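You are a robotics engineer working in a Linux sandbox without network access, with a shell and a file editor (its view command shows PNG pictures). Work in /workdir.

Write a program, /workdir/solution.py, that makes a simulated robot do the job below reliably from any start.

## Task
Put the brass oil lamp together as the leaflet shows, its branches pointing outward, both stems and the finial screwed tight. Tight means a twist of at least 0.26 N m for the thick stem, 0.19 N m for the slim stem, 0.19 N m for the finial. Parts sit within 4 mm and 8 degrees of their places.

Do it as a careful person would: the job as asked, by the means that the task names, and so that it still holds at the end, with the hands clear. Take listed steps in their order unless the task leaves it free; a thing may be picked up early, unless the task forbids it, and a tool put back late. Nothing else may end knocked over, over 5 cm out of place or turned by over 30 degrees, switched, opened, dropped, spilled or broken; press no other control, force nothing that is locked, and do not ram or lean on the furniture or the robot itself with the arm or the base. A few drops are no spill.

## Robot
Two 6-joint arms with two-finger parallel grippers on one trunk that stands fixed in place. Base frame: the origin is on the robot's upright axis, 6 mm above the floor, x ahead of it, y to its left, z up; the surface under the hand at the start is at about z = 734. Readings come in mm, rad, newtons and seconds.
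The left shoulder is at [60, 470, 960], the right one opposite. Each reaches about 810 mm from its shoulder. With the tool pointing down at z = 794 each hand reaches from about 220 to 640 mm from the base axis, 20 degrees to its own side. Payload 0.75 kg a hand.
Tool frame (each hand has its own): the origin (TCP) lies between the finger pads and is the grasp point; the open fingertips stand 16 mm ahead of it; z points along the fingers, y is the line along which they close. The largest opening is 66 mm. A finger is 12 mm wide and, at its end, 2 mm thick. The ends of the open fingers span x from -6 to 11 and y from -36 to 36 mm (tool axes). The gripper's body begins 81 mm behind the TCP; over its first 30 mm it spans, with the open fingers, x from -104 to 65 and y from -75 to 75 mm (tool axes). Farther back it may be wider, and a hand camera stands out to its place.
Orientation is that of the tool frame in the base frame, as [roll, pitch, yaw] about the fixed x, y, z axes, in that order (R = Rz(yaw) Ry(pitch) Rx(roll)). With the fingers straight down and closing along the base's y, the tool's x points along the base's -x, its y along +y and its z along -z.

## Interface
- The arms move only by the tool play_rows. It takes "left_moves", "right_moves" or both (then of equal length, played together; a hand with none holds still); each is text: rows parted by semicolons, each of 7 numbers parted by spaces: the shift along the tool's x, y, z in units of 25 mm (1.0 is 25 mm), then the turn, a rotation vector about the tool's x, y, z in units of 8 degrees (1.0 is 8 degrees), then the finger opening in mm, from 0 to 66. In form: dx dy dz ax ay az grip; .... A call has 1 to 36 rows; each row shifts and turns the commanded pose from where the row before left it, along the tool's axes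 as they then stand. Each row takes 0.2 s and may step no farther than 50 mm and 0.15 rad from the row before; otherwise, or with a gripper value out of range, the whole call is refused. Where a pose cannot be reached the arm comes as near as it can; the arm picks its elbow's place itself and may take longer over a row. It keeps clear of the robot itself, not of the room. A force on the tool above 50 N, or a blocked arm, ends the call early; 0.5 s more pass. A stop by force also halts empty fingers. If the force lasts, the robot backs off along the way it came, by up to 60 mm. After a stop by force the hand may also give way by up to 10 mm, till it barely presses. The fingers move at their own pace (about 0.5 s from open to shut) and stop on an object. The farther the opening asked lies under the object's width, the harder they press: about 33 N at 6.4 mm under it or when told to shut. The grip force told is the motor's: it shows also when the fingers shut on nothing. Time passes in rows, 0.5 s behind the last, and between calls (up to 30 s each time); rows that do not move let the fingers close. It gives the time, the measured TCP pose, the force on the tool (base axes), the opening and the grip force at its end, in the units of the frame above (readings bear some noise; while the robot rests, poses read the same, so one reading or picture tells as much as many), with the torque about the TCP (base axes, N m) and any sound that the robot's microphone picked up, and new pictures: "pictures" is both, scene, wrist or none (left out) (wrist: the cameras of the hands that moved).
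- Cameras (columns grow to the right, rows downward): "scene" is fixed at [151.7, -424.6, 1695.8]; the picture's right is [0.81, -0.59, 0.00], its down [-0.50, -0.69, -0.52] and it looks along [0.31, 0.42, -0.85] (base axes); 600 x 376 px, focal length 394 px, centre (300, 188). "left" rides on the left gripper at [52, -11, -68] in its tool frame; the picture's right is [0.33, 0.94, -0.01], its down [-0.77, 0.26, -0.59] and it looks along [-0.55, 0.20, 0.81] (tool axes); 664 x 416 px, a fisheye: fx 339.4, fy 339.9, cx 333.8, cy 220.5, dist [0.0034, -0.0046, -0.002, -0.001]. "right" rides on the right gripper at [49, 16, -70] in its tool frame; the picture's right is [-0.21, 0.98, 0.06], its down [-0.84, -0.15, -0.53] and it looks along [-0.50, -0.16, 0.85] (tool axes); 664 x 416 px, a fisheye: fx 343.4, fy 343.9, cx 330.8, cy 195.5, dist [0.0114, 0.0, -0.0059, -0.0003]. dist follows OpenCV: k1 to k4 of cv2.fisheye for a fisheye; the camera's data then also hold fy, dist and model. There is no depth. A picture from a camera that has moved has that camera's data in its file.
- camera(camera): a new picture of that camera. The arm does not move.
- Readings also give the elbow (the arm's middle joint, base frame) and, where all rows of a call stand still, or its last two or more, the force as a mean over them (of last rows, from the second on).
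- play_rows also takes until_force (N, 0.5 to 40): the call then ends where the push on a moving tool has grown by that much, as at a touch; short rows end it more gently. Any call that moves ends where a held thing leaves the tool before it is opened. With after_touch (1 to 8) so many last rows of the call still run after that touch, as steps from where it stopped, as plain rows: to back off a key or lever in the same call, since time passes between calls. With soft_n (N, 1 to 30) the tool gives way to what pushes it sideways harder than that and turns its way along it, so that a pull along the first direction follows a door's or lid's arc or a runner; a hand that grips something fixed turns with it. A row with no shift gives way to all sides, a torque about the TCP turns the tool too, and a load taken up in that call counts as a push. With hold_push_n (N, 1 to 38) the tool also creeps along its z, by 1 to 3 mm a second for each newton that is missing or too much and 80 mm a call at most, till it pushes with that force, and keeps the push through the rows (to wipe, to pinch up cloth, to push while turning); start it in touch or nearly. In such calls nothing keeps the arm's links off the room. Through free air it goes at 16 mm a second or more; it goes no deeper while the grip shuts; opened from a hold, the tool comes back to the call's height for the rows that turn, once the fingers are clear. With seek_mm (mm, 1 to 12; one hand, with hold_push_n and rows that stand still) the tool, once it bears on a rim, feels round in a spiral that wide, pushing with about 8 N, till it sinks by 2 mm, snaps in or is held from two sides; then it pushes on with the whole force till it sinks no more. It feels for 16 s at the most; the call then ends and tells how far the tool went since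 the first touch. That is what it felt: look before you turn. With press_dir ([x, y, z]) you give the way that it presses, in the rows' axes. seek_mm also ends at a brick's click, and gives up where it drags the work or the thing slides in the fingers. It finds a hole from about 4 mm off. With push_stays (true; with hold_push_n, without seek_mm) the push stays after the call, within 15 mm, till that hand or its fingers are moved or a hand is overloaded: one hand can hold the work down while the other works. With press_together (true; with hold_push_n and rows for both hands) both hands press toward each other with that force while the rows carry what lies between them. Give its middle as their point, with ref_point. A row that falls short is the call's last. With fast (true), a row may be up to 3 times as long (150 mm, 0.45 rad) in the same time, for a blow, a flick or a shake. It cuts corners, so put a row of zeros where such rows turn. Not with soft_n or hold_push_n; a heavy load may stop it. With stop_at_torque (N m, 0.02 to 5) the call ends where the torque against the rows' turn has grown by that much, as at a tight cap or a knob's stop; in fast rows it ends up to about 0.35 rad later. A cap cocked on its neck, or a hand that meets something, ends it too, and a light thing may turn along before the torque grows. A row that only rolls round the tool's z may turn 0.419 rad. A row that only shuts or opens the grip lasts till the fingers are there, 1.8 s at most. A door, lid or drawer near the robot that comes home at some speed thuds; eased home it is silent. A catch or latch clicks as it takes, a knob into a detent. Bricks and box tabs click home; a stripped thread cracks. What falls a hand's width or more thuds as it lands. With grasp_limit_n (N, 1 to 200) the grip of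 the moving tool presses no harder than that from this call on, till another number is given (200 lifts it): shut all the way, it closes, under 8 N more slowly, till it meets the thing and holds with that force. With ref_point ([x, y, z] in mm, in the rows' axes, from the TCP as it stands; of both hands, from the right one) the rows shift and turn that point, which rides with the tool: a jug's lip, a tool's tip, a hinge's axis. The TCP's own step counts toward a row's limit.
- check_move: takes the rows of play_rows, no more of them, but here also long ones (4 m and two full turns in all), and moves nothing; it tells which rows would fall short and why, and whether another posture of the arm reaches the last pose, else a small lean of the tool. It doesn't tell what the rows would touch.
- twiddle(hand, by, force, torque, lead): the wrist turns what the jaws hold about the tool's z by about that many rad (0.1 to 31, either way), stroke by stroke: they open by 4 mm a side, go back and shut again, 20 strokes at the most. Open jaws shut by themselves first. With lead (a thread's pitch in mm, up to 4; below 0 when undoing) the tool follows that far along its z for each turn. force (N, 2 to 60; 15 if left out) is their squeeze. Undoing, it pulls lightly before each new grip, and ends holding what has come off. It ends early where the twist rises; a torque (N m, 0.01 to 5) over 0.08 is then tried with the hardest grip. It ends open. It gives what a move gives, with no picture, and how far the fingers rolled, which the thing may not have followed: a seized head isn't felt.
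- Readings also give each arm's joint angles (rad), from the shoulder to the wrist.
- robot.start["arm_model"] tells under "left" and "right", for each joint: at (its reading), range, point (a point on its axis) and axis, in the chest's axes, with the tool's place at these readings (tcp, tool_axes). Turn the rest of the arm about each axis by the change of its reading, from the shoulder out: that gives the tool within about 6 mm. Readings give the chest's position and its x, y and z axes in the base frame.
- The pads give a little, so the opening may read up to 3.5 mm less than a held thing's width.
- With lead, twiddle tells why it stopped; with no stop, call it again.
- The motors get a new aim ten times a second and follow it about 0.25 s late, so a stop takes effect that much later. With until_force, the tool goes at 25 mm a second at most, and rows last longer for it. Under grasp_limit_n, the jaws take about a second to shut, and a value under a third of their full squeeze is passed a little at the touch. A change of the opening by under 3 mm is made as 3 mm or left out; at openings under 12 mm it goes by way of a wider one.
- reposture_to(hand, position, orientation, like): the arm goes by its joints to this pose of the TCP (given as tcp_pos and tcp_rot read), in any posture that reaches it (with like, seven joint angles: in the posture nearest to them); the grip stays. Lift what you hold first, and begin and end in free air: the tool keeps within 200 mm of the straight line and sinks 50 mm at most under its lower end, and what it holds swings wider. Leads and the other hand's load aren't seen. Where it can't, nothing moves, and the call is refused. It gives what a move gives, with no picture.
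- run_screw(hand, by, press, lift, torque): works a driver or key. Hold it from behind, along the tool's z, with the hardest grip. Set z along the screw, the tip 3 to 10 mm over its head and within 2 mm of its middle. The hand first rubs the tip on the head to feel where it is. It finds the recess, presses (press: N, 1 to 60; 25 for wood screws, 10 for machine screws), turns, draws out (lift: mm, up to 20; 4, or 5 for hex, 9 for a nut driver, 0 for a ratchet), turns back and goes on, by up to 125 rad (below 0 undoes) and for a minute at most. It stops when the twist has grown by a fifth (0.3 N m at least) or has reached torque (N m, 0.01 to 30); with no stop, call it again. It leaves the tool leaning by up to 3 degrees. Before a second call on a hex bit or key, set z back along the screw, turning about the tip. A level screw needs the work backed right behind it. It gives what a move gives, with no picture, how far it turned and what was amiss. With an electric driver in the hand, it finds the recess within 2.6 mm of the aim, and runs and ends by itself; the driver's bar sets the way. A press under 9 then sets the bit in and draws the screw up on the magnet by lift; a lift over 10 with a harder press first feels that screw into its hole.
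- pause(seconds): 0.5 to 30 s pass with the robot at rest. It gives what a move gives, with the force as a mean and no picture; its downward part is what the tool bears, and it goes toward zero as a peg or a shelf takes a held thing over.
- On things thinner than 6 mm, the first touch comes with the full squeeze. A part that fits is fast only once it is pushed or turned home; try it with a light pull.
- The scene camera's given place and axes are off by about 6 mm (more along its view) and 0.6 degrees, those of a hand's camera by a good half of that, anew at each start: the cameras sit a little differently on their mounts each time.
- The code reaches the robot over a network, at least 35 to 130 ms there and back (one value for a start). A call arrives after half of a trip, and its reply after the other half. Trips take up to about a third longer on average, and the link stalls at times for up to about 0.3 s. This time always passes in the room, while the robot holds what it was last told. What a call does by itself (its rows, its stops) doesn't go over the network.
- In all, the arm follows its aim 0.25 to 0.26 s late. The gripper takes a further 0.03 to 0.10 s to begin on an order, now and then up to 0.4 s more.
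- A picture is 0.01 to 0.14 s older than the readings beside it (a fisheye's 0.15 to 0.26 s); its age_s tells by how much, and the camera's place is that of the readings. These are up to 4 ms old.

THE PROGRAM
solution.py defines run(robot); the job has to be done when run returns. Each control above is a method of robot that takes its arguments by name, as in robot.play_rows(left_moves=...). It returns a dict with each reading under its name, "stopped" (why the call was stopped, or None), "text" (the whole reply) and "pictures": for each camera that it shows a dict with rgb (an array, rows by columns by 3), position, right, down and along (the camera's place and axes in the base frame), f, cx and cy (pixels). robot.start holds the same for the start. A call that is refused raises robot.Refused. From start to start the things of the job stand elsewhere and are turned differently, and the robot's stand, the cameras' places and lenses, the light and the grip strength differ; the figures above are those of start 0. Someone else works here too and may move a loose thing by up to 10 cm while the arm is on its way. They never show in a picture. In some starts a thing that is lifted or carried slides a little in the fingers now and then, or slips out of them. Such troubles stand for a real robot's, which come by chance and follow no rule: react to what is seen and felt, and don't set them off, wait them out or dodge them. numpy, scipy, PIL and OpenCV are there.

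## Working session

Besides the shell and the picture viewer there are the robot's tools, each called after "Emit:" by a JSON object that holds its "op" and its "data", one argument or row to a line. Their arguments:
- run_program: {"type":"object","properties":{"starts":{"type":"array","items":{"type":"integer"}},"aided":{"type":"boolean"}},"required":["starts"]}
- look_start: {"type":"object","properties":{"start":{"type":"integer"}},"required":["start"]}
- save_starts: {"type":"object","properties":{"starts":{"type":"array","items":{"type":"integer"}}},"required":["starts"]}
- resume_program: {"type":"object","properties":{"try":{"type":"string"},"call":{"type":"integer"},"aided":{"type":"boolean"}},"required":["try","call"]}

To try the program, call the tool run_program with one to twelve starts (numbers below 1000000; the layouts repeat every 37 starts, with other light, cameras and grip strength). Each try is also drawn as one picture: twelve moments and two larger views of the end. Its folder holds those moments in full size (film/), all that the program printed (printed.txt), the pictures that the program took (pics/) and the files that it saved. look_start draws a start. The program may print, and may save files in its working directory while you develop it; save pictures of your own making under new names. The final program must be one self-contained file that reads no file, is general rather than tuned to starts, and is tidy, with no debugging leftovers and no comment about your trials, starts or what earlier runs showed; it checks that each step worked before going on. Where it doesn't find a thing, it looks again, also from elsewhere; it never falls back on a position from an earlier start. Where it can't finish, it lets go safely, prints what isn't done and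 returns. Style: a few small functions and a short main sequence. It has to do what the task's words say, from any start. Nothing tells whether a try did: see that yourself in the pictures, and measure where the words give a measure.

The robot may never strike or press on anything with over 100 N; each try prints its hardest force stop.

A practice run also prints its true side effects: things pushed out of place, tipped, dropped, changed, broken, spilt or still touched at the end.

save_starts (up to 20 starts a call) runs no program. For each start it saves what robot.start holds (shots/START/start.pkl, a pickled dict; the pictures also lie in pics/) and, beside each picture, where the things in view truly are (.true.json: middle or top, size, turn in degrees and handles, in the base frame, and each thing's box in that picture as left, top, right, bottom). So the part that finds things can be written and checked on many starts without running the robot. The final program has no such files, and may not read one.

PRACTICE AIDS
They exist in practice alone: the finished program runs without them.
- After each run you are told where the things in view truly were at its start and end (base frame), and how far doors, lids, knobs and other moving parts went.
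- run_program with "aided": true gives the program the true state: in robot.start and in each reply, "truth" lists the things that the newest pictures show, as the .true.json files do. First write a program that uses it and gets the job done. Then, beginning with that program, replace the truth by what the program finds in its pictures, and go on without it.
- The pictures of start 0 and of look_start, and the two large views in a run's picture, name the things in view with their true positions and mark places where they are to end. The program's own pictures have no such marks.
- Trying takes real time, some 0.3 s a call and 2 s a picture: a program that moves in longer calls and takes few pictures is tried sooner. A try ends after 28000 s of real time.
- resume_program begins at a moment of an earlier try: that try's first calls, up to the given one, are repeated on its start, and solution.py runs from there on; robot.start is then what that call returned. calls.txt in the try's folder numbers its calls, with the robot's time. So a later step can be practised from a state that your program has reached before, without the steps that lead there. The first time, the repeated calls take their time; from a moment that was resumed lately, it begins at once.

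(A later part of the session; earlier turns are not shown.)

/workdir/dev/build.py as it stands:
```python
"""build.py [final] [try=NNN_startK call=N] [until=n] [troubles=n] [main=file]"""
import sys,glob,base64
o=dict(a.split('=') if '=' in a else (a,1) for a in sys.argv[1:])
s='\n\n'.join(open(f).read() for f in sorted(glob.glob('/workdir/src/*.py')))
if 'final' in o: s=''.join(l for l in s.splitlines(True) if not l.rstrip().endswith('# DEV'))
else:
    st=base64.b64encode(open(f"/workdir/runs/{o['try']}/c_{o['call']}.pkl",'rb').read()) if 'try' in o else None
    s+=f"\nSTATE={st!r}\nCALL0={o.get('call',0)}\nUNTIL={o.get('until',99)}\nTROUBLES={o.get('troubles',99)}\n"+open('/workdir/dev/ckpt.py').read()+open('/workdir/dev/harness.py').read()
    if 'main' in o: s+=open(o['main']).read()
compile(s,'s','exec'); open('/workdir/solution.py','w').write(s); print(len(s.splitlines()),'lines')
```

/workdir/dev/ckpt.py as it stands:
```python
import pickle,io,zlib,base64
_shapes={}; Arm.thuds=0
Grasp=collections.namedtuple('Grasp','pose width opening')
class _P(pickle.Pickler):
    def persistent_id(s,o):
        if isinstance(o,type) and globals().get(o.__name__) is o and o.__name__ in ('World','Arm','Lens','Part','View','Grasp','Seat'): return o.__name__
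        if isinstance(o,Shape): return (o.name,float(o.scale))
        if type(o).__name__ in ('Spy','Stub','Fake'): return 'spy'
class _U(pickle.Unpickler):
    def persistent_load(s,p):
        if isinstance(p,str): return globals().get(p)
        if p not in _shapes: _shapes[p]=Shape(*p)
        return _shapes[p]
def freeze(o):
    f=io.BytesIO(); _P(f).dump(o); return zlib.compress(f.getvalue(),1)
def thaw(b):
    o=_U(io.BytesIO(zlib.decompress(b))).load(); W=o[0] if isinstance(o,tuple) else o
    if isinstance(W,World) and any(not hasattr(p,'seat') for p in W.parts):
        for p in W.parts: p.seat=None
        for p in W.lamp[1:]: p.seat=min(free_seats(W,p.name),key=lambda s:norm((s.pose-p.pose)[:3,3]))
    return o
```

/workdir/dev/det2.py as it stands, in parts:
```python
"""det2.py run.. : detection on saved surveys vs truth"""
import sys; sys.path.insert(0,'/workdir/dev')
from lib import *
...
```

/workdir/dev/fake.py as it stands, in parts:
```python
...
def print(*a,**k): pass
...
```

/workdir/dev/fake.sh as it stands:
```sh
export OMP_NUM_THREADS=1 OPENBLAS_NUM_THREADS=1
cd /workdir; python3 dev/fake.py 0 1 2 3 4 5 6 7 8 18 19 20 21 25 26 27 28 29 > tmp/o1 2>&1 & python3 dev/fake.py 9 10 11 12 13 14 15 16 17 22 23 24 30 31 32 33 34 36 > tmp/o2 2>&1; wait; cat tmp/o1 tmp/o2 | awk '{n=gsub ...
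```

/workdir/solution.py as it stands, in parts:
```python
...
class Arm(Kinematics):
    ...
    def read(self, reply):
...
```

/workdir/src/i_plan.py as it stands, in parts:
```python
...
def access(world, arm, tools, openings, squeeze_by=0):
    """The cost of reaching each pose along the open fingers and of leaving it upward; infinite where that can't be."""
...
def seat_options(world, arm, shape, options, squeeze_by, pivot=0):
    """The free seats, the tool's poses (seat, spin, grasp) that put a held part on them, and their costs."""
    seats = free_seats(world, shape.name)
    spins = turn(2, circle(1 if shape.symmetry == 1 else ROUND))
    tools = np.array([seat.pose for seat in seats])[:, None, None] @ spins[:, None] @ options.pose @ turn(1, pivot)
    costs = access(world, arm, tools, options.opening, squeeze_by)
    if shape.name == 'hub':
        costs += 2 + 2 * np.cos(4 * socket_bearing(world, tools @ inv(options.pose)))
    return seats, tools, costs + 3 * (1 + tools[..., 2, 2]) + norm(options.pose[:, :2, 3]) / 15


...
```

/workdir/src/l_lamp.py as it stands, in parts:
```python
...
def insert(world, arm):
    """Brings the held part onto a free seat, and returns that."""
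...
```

```bash
cd /workdir && cat src/d_view.py src/e_calibrate.py; for p in 92:18 94:20 58:21 96:22 97:23 98:24 99:25 100:26 101:27 102:28 103:29; do s=${p%:*}; l=${p#*:}; f=$(ls runs/047_start$s/c_*.pkl | sort -t_ -k3 -n | head -1); echo $f; cp $f tmp/world_$l.pkl; done
```

```text
# ---------------------------------------------------------------- pictures

ROUGH_HEIGHT = 740
GAMMA = 2.2
WALL_YELLOW, WIDE = 0.42, 45


def camera_pose(picture):
    return frame(picture['position'], picture['along'], picture['down'])


class Lens:
    """A hand camera's fisheye, and the colours that it gives to the table and the boards."""

    def __init__(self, picture):
        self.focal = np.array([picture['f'], picture['fy']])
        self.centre = np.array([picture['cx'], picture['cy']]) - 0.5
        self.distortion = np.r_[picture['dist'][::-1], 1]
        self.size = np.array(picture['rgb'].shape[1::-1])
        self.table_red = self.wood_red = self.dull = self.white = None

    def project(self, points):
        off = np.hypot(points[..., 0], points[..., 1]) + 1e-9
        angle = np.minimum(np.arctan2(off, points[..., 2]), 1.5)
        bent = angle * np.polyval(self.distortion, angle ** 2)
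        return points[..., :2] * (bent / off)[..., None] * self.focal + self.centre

    def rays(self, pixels):
        flat = (pixels - self.centre) / self.focal
        angle = bent = norm(flat)[..., None]
        for _ in range(4):
            angle = bent / np.polyval(self.distortion, angle ** 2)
        return np.concatenate([unit(flat) * np.sin(angle), np.cos(angle)], -1)

    @functools.lru_cache(2)
    def all_rays(self):
        return self.rays(np.indices(self.size).T).astype(np.float32)

    def opening(self, mount, width):
        """The mask of what the camera sees past its own fingers."""
        mask = np.zeros(self.size[::-1], np.uint8)
        cv2.circle(mask, tuple(self.centre.astype(int).tolist()), int(self.focal[0] * 1.0), 1, -1)
        for ends in finger_pieces(width):
            rings = self.project(apply(inv(mount), np.linspace(*ends, 7))).astype(np.int32)
            for k in range(6):
                cv2.fillConvexPoly(mask, cv2.convexHull(rings[k:k + 2].reshape(-1, 2)), 0)
        return cv2.erode(mask, np.ones((11, 11), np.uint8), borderValue=0)

    def learn_colours(self, views):
        seen = []
        for view in views:
            pixels = view.project(grid(np.arange(340, 680, 6), np.arange(-540, 540, 6), [ROUGH_HEIGHT]))
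            seen.append(at(view.hues(), pixels)[at(view.open, pixels) > 0])
        seen = np.vstack(seen)
        seen = seen[seen[:, 1] < 0.5]
        wooden = seen[:, 0] > np.percentile(seen[:, 0], [10, 90]).mean()
        table, wood = np.median(seen[~wooden], 0), np.median(seen[wooden], 0)
        self.table_red, self.wood_red = np.interp([0.28, 0.55], [0, 1], [table[0], wood[0]])
        self.dull = max(table[1], wood[1])
        self.white = np.percentile([view.rgb[..., 1].max() for view in views], 60)


def at(image, pixels):
    return sample(image, pixels[..., 0], pixels[..., 1])


def wide_areas(mask):
    """The patches of a mask that are somewhere wider than any gleam on a part."""
    mask = cv2.morphologyEx(cv2.medianBlur(mask.astype(np.uint8), 5), cv2.MORPH_OPEN, np.ones((5, 5), np.uint8))
    labels = cv2.connectedComponents(mask)[1]
    return np.isin(labels, np.unique(labels[cv2.erode(mask, np.ones((WIDE, WIDE), np.uint8), borderValue=0) > 0]))


class View:
    """A hand camera's picture with the arm's state when it was taken."""

    def __init__(self, arm, picture):
        self.arm, self.lens, self.q, self.width = arm, arm.lens, arm.q, arm.width
        self.told_mount = inv(arm.told) @ camera_pose(picture)
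        self.rgb = (cv2.GaussianBlur(picture['rgb'] ** np.float32(GAMMA), (0, 0), 0.7) ** (1 / GAMMA)).round().astype(np.uint8)
        self.place()

    def place(self):
        mount = self.told_mount @ from_twist(self.arm.errors[6:12])
        self.tool = self.arm.forward(self.q)
        self.pose = self.tool @ mount
        self.eye = self.pose[:3, 3]
        self.open = self.lens.opening(mount, self.width)

    def project(self, points):
        return self.lens.project(apply(inv(self.pose), points))

    def share(self, part):
        """How much of a part is in sight."""
        return at(self.open, self.project(apply(part.pose, part.shape.skin[:40]))).mean()

    def cover(self, mask, corners):
        if (apply(inv(self.pose), corners)[:, 2] > 10).all():
            cv2.fillConvexPoly(mask, cv2.convexHull(self.project(corners).round().astype(np.int32)), 0)

    def far_off(self):
        """The mask of the pixels that look past the middle of the table, where pale yellow walls may show."""
        rays = self.lens.all_rays() @ self.pose[:3, :3].T.astype(np.float32)
        reach = float(self.eye[2] - ROUGH_HEIGHT) / np.maximum(-rays[..., 2], 0.01)
        return (np.abs(self.eye[0] + reach * rays[..., 0] - 330) > 400) | (np.abs(self.eye[1] + reach * rays[..., 1]) > 650)

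    def hues(self):
        r, g, b = cv2.split(self.rgb.astype(np.float32))
        return np.dstack([(r - g) / (r + g + 8), (g - b) / (g + 4)])

    def classify(self, unscreened=1):
        """Marks pixels as brass (1), something else (-1) or hidden (0), and traces the brass and the table."""
        r, g, b = cv2.split(self.rgb.astype(np.float32))
        red, yellow = cv2.split(self.hues())
        limit = np.minimum(8 + (self.lens.dull + 0.1) * g, np.where(red > 0.02, 48, 255))
        glare = (g > 0.91 * max(0.9 * self.lens.white, g.max())) & (red > self.lens.table_red / 2)
        wall = wide_areas(self.far_off() & ((g - b > limit - 10) | glare) & (g > 100) & (yellow < WALL_YELLOW))
        glare &= ~wall
        brass = cv2.medianBlur(((g - b > limit) & ~wall | glare).astype(np.uint8), 3)
        plain = (g > 110) | (g > 18) & (yellow < self.lens.dull + 0.12)
        table = cv2.medianBlur(((red < self.lens.table_red) & plain).astype(np.uint8), 5) * (1 - brass)
        self.marks = (self.open * np.where(brass, 1, -1.0 * plain * unscreened)).astype(np.float32)
        self.table, self.wood = self.open * table, self.open * (red > self.lens.wood_red) * (1 - brass)
        self.brass = brass
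        self.brass_rim = self.outline(brass, np.where(glare, 100, g - b - self.lens.dull * g), self.marks < 0)
        self.table_rim = self.outline(table, g ** GAMMA - 0.55 * r ** GAMMA, self.wood)
        return self

    def outline(self, mask, feature, outside):
        """Rays (camera frame) to where a feature drops at a mask's rim, and the outward directions there."""
        rims = [c[:, 0] for c in cv2.findContours(mask, cv2.RETR_LIST, cv2.CHAIN_APPROX_NONE)[0] if len(c) > 24]
        pixels = np.vstack(rims + [np.zeros((0, 2))])
        down, right = np.gradient(cv2.GaussianBlur(mask.astype(np.float32), (0, 0), 2))
        normals = -unit(np.stack([at(right, pixels), at(down, pixels)], 1))
        steps = np.arange(-3, 3.6, 0.5)
        profile = at(feature.astype(np.float32), pixels[:, None] + steps[:, None] * normals[:, None])
        drop = profile[:, :-2] - profile[:, 2:]
        drop = np.maximum(drop - 0.5 * drop.max(1, keepdims=True), 0)
        pixels = pixels + (drop @ steps[1:-1] / (drop.sum(1) + 1e-9))[:, None] * normals
        sure = (at(self.open, pixels - 2 * normals) > 0) & (at(outside.astype(np.uint8), pixels + 3 * normals) > 0)
        rays = self.lens.rays(pixels[sure])
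        return rays, unit(self.lens.rays((pixels + normals)[sure]) - rays)
# ---------------------------------------------------------------- calibration on the boards' edges

BOARD = np.array([149.7, 134.7, 12])
BOARD_CORNERS = BOARD * [(1, 1, 0), (-1, 1, 0), (-1, -1, 0), (1, -1, 0)]
ERROR_SPREAD = np.repeat([0.04, 3, 6, 0.006, 4, 0.003], [6, 2, 1, 3, 3, 3])
VIEW_SPREAD = np.repeat([0.45, 0.0007], 3)
MAP_X, MAP_Y = np.arange(150, 900, 5), np.arange(-850, 850, 5)


def from_above(views, layer, height):
    """For each cell of the map, how many views show it in a layer of theirs."""
    cells = grid(MAP_X, MAP_Y, [height])
    counts = sum(at(getattr(view, layer), view.project(cells)) > 0 for view in views)
    return counts.reshape(len(MAP_X), -1).astype(np.float32)


def spot_board(views):
    """The rough place and yaw of the board on the side of the arm that took the views."""
    wood, table = (from_above(views, layer, ROUGH_HEIGHT + 8) for layer in ('wood', 'table'))
    votes = (wood - table) / (from_above(views, 'open', ROUGH_HEIGHT + 8) + 2)
    cells, found = grid(*[np.arange(-240, 241, 5)] * 2, [0]), []
    for yaw in np.arange(-0.6, 0.61, 0.06):
        beyond = (np.abs(apply(turn(2, -yaw), cells)) - BOARD)[:, :2].max(1).reshape(97, 97)
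        score = cv2.filter2D(votes, -1, (beyond < 0) * 1.5 - (beyond < 40) * 0.5, borderType=cv2.BORDER_CONSTANT)
        i, j = np.unravel_index((score * (MAP_Y * np.sign(views[0].arm.shoulder[1]) > 100)).argmax(), score.shape)
        found.append((score[i, j], MAP_X[i], MAP_Y[j], yaw))
    return max(found)[1:]


def board_poses(bench):
    return np.array([shift([x, y, bench[0]]) @ turn(2, yaw) for x, y, yaw in bench[2:8].reshape(2, 3)])


def board_rims(bench, camera):
    """Directions (camera frame) to both ends of each line on which a board stands out against the table."""
    corners = apply(board_poses(bench), bench[1] * BOARD_CORNERS)
    a, b = corners.reshape(8, 3), np.roll(corners, -1, 1).reshape(8, 3)
    lift = np.outer(np.cross(b - a, camera[:3, 3] - a)[:, 2] > 0, bench[1] * BOARD[2] * Z)
    return unit(apply(inv(camera), a + lift)), unit(apply(inv(camera), b + lift))


def loosen(slopes, misses, weights):
    """One view's normal equations, allowing for its camera (the first six unknowns) being a little off."""
    weighted = slopes.T * weights
    matrix, vector = weighted @ slopes, weighted @ misses
    gain = matrix[:, :6] @ inv(matrix[:6, :6] + np.diag(VIEW_SPREAD ** -2.0))
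    return matrix - gain @ matrix[:6], vector - gain @ vector[:6]


def rim_equations(view, camera, bench, blur):
    rays, inward = view.table_rim
    planes = lambda d: unit(np.cross(*board_rims(bench + d[6:], camera @ from_twist(d[:6]))))
    (a, b), normals = board_rims(bench, camera), planes(np.zeros(15))
    fits = (rays @ np.cross(normals, a).T > 0) & (rays @ np.cross(b, normals).T > 0) & (inward @ normals.T < -0.85)
    misses = np.where(fits, rays @ normals.T + bench[8], 9)
    line = np.abs(misses).argmin(1)
    misses = misses[np.arange(len(line)), line]
    changes = np.array([planes(d) - normals for d in np.eye(14, 15) * 1e-5]) / 1e-5
    weights = np.maximum(1 - (misses / (3 * blur)) ** 2, 0) ** 2
    slopes = np.c_[np.einsum('ni,pni->np', rays, changes[:, line]), np.ones(len(rays))]
    return *loosen(slopes, misses, weights / blur ** 2), weights.sum()


def calibrate(arms, views):
    """Fits both arms' errors together with the bench: table height, scale, each board's x, y and yaw, edge glow."""
    own = [[view for view in views if view.arm is arm] for arm in arms]
    first = np.r_[np.zeros(36), ROUGH_HEIGHT, 1, spot_board(own[0]), spot_board(own[1]), 0]
    prior = np.r_[ERROR_SPREAD, ERROR_SPREAD, 20, 0.05, [50, 50, 0.2] * 2, 0.002] ** -2.0
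    values = first.copy()
    for blur in np.r_[np.geomspace(0.08, 0.003, 14), [0.003] * 2]:
        matrix, vector, matched = np.diag(prior), prior * (values - first), 0
        for k, arm in enumerate(arms):
            cameras = []
            for change in np.vstack([np.eye(18) * 1e-5, np.zeros(18)]):
                arm.set_errors(values[18 * k:18 * k + 18] + change)
                mounts = np.array([view.told_mount for view in own[k]]) @ from_twist(arm.errors[6:12])
                cameras.append(arm.forward(np.array([view.q for view in own[k]])) @ mounts)
            for view, moved in zip(own[k], np.swapaxes(cameras, 0, 1)):
                chain = np.zeros((15, 45))
                chain[:6, 18 * k:18 * k + 18], chain[6:, 36:] = to_twist(inv(moved[-1]) @ moved[:-1]).T / 1e-5, np.eye(9)
                part, pull, count = rim_equations(view, moved[-1], values[36:], blur)
                matrix, vector, matched = matrix + chain.T @ part @ chain, vector + chain.T @ pull, matched + count
        values = values - np.linalg.solve(matrix, vector)
    for arm, errors in zip(arms, values[:36].reshape(2, 18)):
        arm.set_errors(errors)
    return values[36:], matched / (1 + sum(len(view.table_rim[0]) for view in views))
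runs/047_start92/c_90.pkl
runs/047_start94/c_90.pkl
runs/047_start58/c_90.pkl
runs/047_start96/c_90.pkl
runs/047_start97/c_90.pkl
runs/047_start98/c_90.pkl
runs/047_start99/c_90.pkl
runs/047_start100/c_90.pkl
runs/047_start101/c_90.pkl
runs/047_start102/c_90.pkl
runs/047_start103/c_90.pkl
```

```bash
cd /workdir && cat > dev/lint.py <<'E'
import dis,builtins,re,ast
s=open('/workdir/solution.py').read(); g={}; c=compile(s,'s','exec'); exec(c,g)
def walk(c):
    yield c
    for k in c.co_consts:
        if hasattr(k,'co_code'): yield from walk(k)
print('undefined',{i.argval for k in walk(c) for i in dis.get_instructions(k) if i.opname=='LOAD_GLOBAL' and i.argval not in g and not hasattr(builtins,i.argval)})
names=[n.name for n in ast.walk(ast.parse(s)) if isinstance(n,ast.FunctionDef)]+[n for n in g if not n.startswith('__')]
print('unused',sorted({n for n in names if len(re.findall(r'\b'+n+r'\b',s))<2}))
for f in ast.walk(ast.parse(s)):
    if isinstance(f,ast.FunctionDef):
        st={n.id for n in ast.walk(f) if isinstance(n,ast.Name) and isinstance(n.ctx,ast.Store)}|{a.arg for a in f.args.args}; ld={n.id for n in ast.walk(f) if isinstance(n,ast.Name) and isinstance(n.ctx,ast.Load)}
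        if st-ld-{'_','self'}: print(' unused local',f.name,st-ld-{'_','self'})
print('longest',max(map(len,s.splitlines())),'comments',[l.strip() for l in s.splitlines() if '#' in l and '-----' not in l])
E
python3 dev/lint.py; export OMP_NUM_THREADS=1 OPENBLAS_NUM_THREADS=1; (python3 dev/fake.py 0 3 22 > tmp/o1 2>&1 & python3 dev/fake.py 7 24 27 > tmp/o2 2>&1; wait); cat tmp/o1 tmp/o2 | cut -c1-700
```

```text
undefined set()
unused ['run']
 unused local follow {'aim'}
longest 137 comments ["# Each part's solid at nominal size, its count, its order of symmetry about z and the tilts at which it usually rests.", "# The hand as balls (x, y, z, radius) in the tool frame; a finger's y counts from its pad.", '# Parts whose outline is much the same either way up.', '# Boxes on the boards: x, y and half the size along x, y, and the height of the top.', '# Where a round part is gripped, by preference: height, radius, and how far ahead of the TCP that lies.', '# The part that carries each part, the seats on it, and how far the part sinks onto them.', "# The tool's pose in a part's frame, the part's width there, the opening to come with and how awkward that is.", "# Joint poses from which a hand's camera sees its half of the table from many sides."]
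0 d=[501, 627] | fo: l23 | fo: | dr: l0 I0 | th: l51@29 I40 l0@31 | hu: l0 I0 | sl: l40@51 I50 l0@52 | br: r21@71 H17/110 l32@18 I2 | br: r20@19!-1 I92 | br: r24@51!1 I85 | br: r3@55 H15/110 l47@18 I2 | cu: r0 I2 | cu: r23 I22 | cu: r40 I40 | cu: r11 H3/260 l56 I92 | sp: l0 I0 | fi: l52@11!-0 I50 l0@14 n=886 sim=1459 cpu=34s
3 d=[502, 616] | fo: l0 | fo: | dr: l11 I11 | th: l40@30 I50 l0@32 | hu: l0 I0 | sl: l40@51 I50 l0@53 | br: r24@17 I17 | br: r3@71 H18/110 l50@18 I2 | br: r8@73 H18/110 l51@18 I2 | br: r10@0!-1 H8/110 l72@18 I2 | cu: r0 I2 | cu: r23 I22 | cu: r40 I40 | cu: r8 I70 | sp: l0 I0 | fi: l31@11!1 I70 l0@14 n=886 sim=1401 cpu=27s
22 d=[653, 504] | fo: r23 | fo: | dr: l24 I33 | th: l39@26!1 I50 r0@28 | hu: l40 I40 | sl: l30@45!-0 I60 r0@47 | br: r20@19 I4 | br: r24@15 I5 | br: r21@41 H11/110 l65@15 I32 | br: r4@0!0 H32/110 l51@67 H36/110 r49@15 I2 | cu: r0 I2 | cu: r0 I2 | cu: r23 I21 | cu: r10 I71 | sp: l40 I40 | fi: l22@9 I80 r0@13 n=884 sim=1472 cpu=25s
7 d=[500, 576] | fo: l0 | fo: | dr: l0 I0 | th: l25@29 I67 l0@30 | hu: l0 I0 | sl: l50@48 I40 l0@50 | br: r39@16 I17 | br: r22@34 I74 | br: r3@68 H16/110 l31@17 I2 | br: r4@68 H16/110 l50@17 I2 | cu: r0 I2 | cu: r11 I11 | cu: r30 I29 | cu: r50 I49 | sp: l0 I0 | fi: l50@10 I50 l0@14 n=863 sim=1399 cpu=25s
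24 d=[616, 502] | fo: r23 | fo: | dr: l40@47 S0(449,59) | dr: l23 I23 | th: l40@27 I50 r0@29 | hu: l30 I30 | sl: l30@46 I30 r0@49 | br: r9@16 I3 | br: r14@61 I90 | br: r3@66 H11/110 l37@16 I17 | br: r3@66!-1 S90(359,-330) | br: r40@0 H14/110 l45@62 I83 | cu: r0 I2 | cu: r0 I2 | cu: r23 I21 | cu: r45 I19 | sp: l30 I30 | fi: l42@10 I60 r0@13 n=917 sim=1504 cpu=31s
27 d=[500, 576] | fo: r11 | fo: | dr: l0 I0 | th: l50@29 I40 l0@32 | hu: l0 I0 | sl: l41@20 I50 l0@53 | br: r17@17 I19 | br: r38@-0 TROUBLE<the branch has shifted in the hand ['mount', 'insert', 'insert', 'aim']> | br: S30(509,-60) r0@-0 TROUBLE<the branch has shifted in the hand ['mount', 'insert', 'insert', 'aim']> | br: S30(479,-90) r0@-0 TROUBLE<the branch has shifted in the hand ['mount', 'insert', 'insert', 'aim']> | br: S30(509,-59) r0@-0 TROUBLE<the branch has shifted in the hand ['mount', 'insert', 'insert', 'aim']> | br: S30(509,-60) r0@-0 FAILED n=528 sim=895 cpu=17s
```

```bash
cd /workdir && cat > tmp/e.py <<'E'
import sys; sys.path.insert(0,'/workdir/dev'); from ed import *
sub('i_plan',"""    costs = access(world, arm, tools, options.opening, squeeze_by)
    if shape.name == 'hub':""","""    costs = access(world, arm, tools, options.opening, squeeze_by)
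    costs[np.isinf(access(world, arm, tools, options.width + 4, 3))] = np.inf
    if shape.name == 'hub':""")
E
python3 tmp/e.py; sed -i 's/0 1 2 3 4 5 6 7 8 18 19 20 21 25 26 27 28 29/0 1 2 3 4 5 6 7 8 18 20 21 25 26 27/; s/9 10 11 12 13 14 15 16 17 22 23 24 30 31 32 33 34 36/9 10 11 12 13 14 15 16 17 22 23 24 28 29/' dev/fake.sh; time sh dev/fake.sh
```

```text
0 T0 S0 H3 52@11!-0 I50 l0@14 n=886 sim=1459 cpu=42s
1 T0 S0 H3 : l50@11 I50 l0@14 n=886 sim=1467 cpu=32s
2 T0 S0 H4 : l49@10 I50 l0@13 n=909 sim=1462 cpu=34s
3 T0 S0 H3 l31@11!1 I70 l0@14 n=886 sim=1401 cpu=32s
4 T0 S1 H3 fi: r0@11 I0 r0@14 n=914 sim=1518 cpu=33s
5 T0 S2 H1 : l41@11 I60 r0@14 n=896 sim=1445 cpu=52s
6 T0 S1 H4 47@14!-0 I60 l0@14 n=937 sim=1555 cpu=52s
7 T0 S0 H2 : l50@10 I50 l0@14 n=863 sim=1399 cpu=29s
8 T0 S0 H3 : l48@10 I50 l0@13 n=834 sim=1411 cpu=38s
18 T0 S0 H6 0 r59@11 I10 r0@14 n=953 sim=1558 cpu=60s
20 T0 S1 H1 30@12!-0 I80 r0@13 n=822 sim=1355 cpu=23s
21 T1 S0 H3 : l40@10 I60 l0@14 n=841 sim=1362 cpu=27s
25 T0 S0 H2 l53@11!1 I50 r0@14 n=861 sim=1409 cpu=29s
26 T0 S0 H2 : l48@10 I40 l0@13 n=863 sim=1439 cpu=27s
27 T0 S0 H3 : l22@13 I89 l0@14 n=887 sim=1444 cpu=34s
9 T0 S1 H1 l25@13!0 I80 r0@14 n=822 sim=1368 cpu=28s
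10 T0 S4 H4  l34@10 I70 l0@13 n=1028 sim=1719 cpu=83s
11 T0 S0 H3 : l48@11 I50 l0@14 n=886 sim=1473 cpu=42s
12 T0 S0 H3 l45@10!0 I60 l0@13 n=886 sim=1476 cpu=33s
13 T0 S0 H3 : l30@10 I70 r0@13 n=833 sim=1382 cpu=31s
14 T0 S0 H5 : l38@11 I50 l0@14 n=939 sim=1640 cpu=62s
15 T0 S0 H1 l50@11!0 I50 l0@14 n=840 sim=1324 cpu=24s
16 T0 S0 H5 : l34@10 I50 r0@13 n=930 sim=1525 cpu=30s
17 T0 S0 H4 : l22@10 I67 l0@13 n=909 sim=1539 cpu=44s
22 T0 S0 H3 i: l22@9 I80 r0@13 n=884 sim=1472 cpu=30s
23 T0 S0 H2 : l50@10 I50 r0@13 n=861 sim=1447 cpu=29s
24 T0 S2 H2 : l42@10 I60 r0@13 n=917 sim=1504 cpu=36s
28 T0 S0 H2 : l41@11 I60 r0@14 n=861 sim=1403 cpu=27s
29 T0 S1 H1 : l40@10 I60 l0@14 n=816 sim=1294 cpu=32s
real	9m6.034s
user	17m48.633s
sys	0m3.662s
```

```bash
cd /workdir && grep -o "TROUBLE<[^>]*>" tmp/o1 tmp/o2; python3 dev/build.py final && python3 dev/lint.py | head -3 && cp solution.py backup/final_048.py
```

```text
tmp/o1:TROUBLE<the drip dish could not be picked up where it lay ['mount', 'fetch']>
2128 lines
undefined set()
unused ['run']
 unused local follow {'aim'}
```

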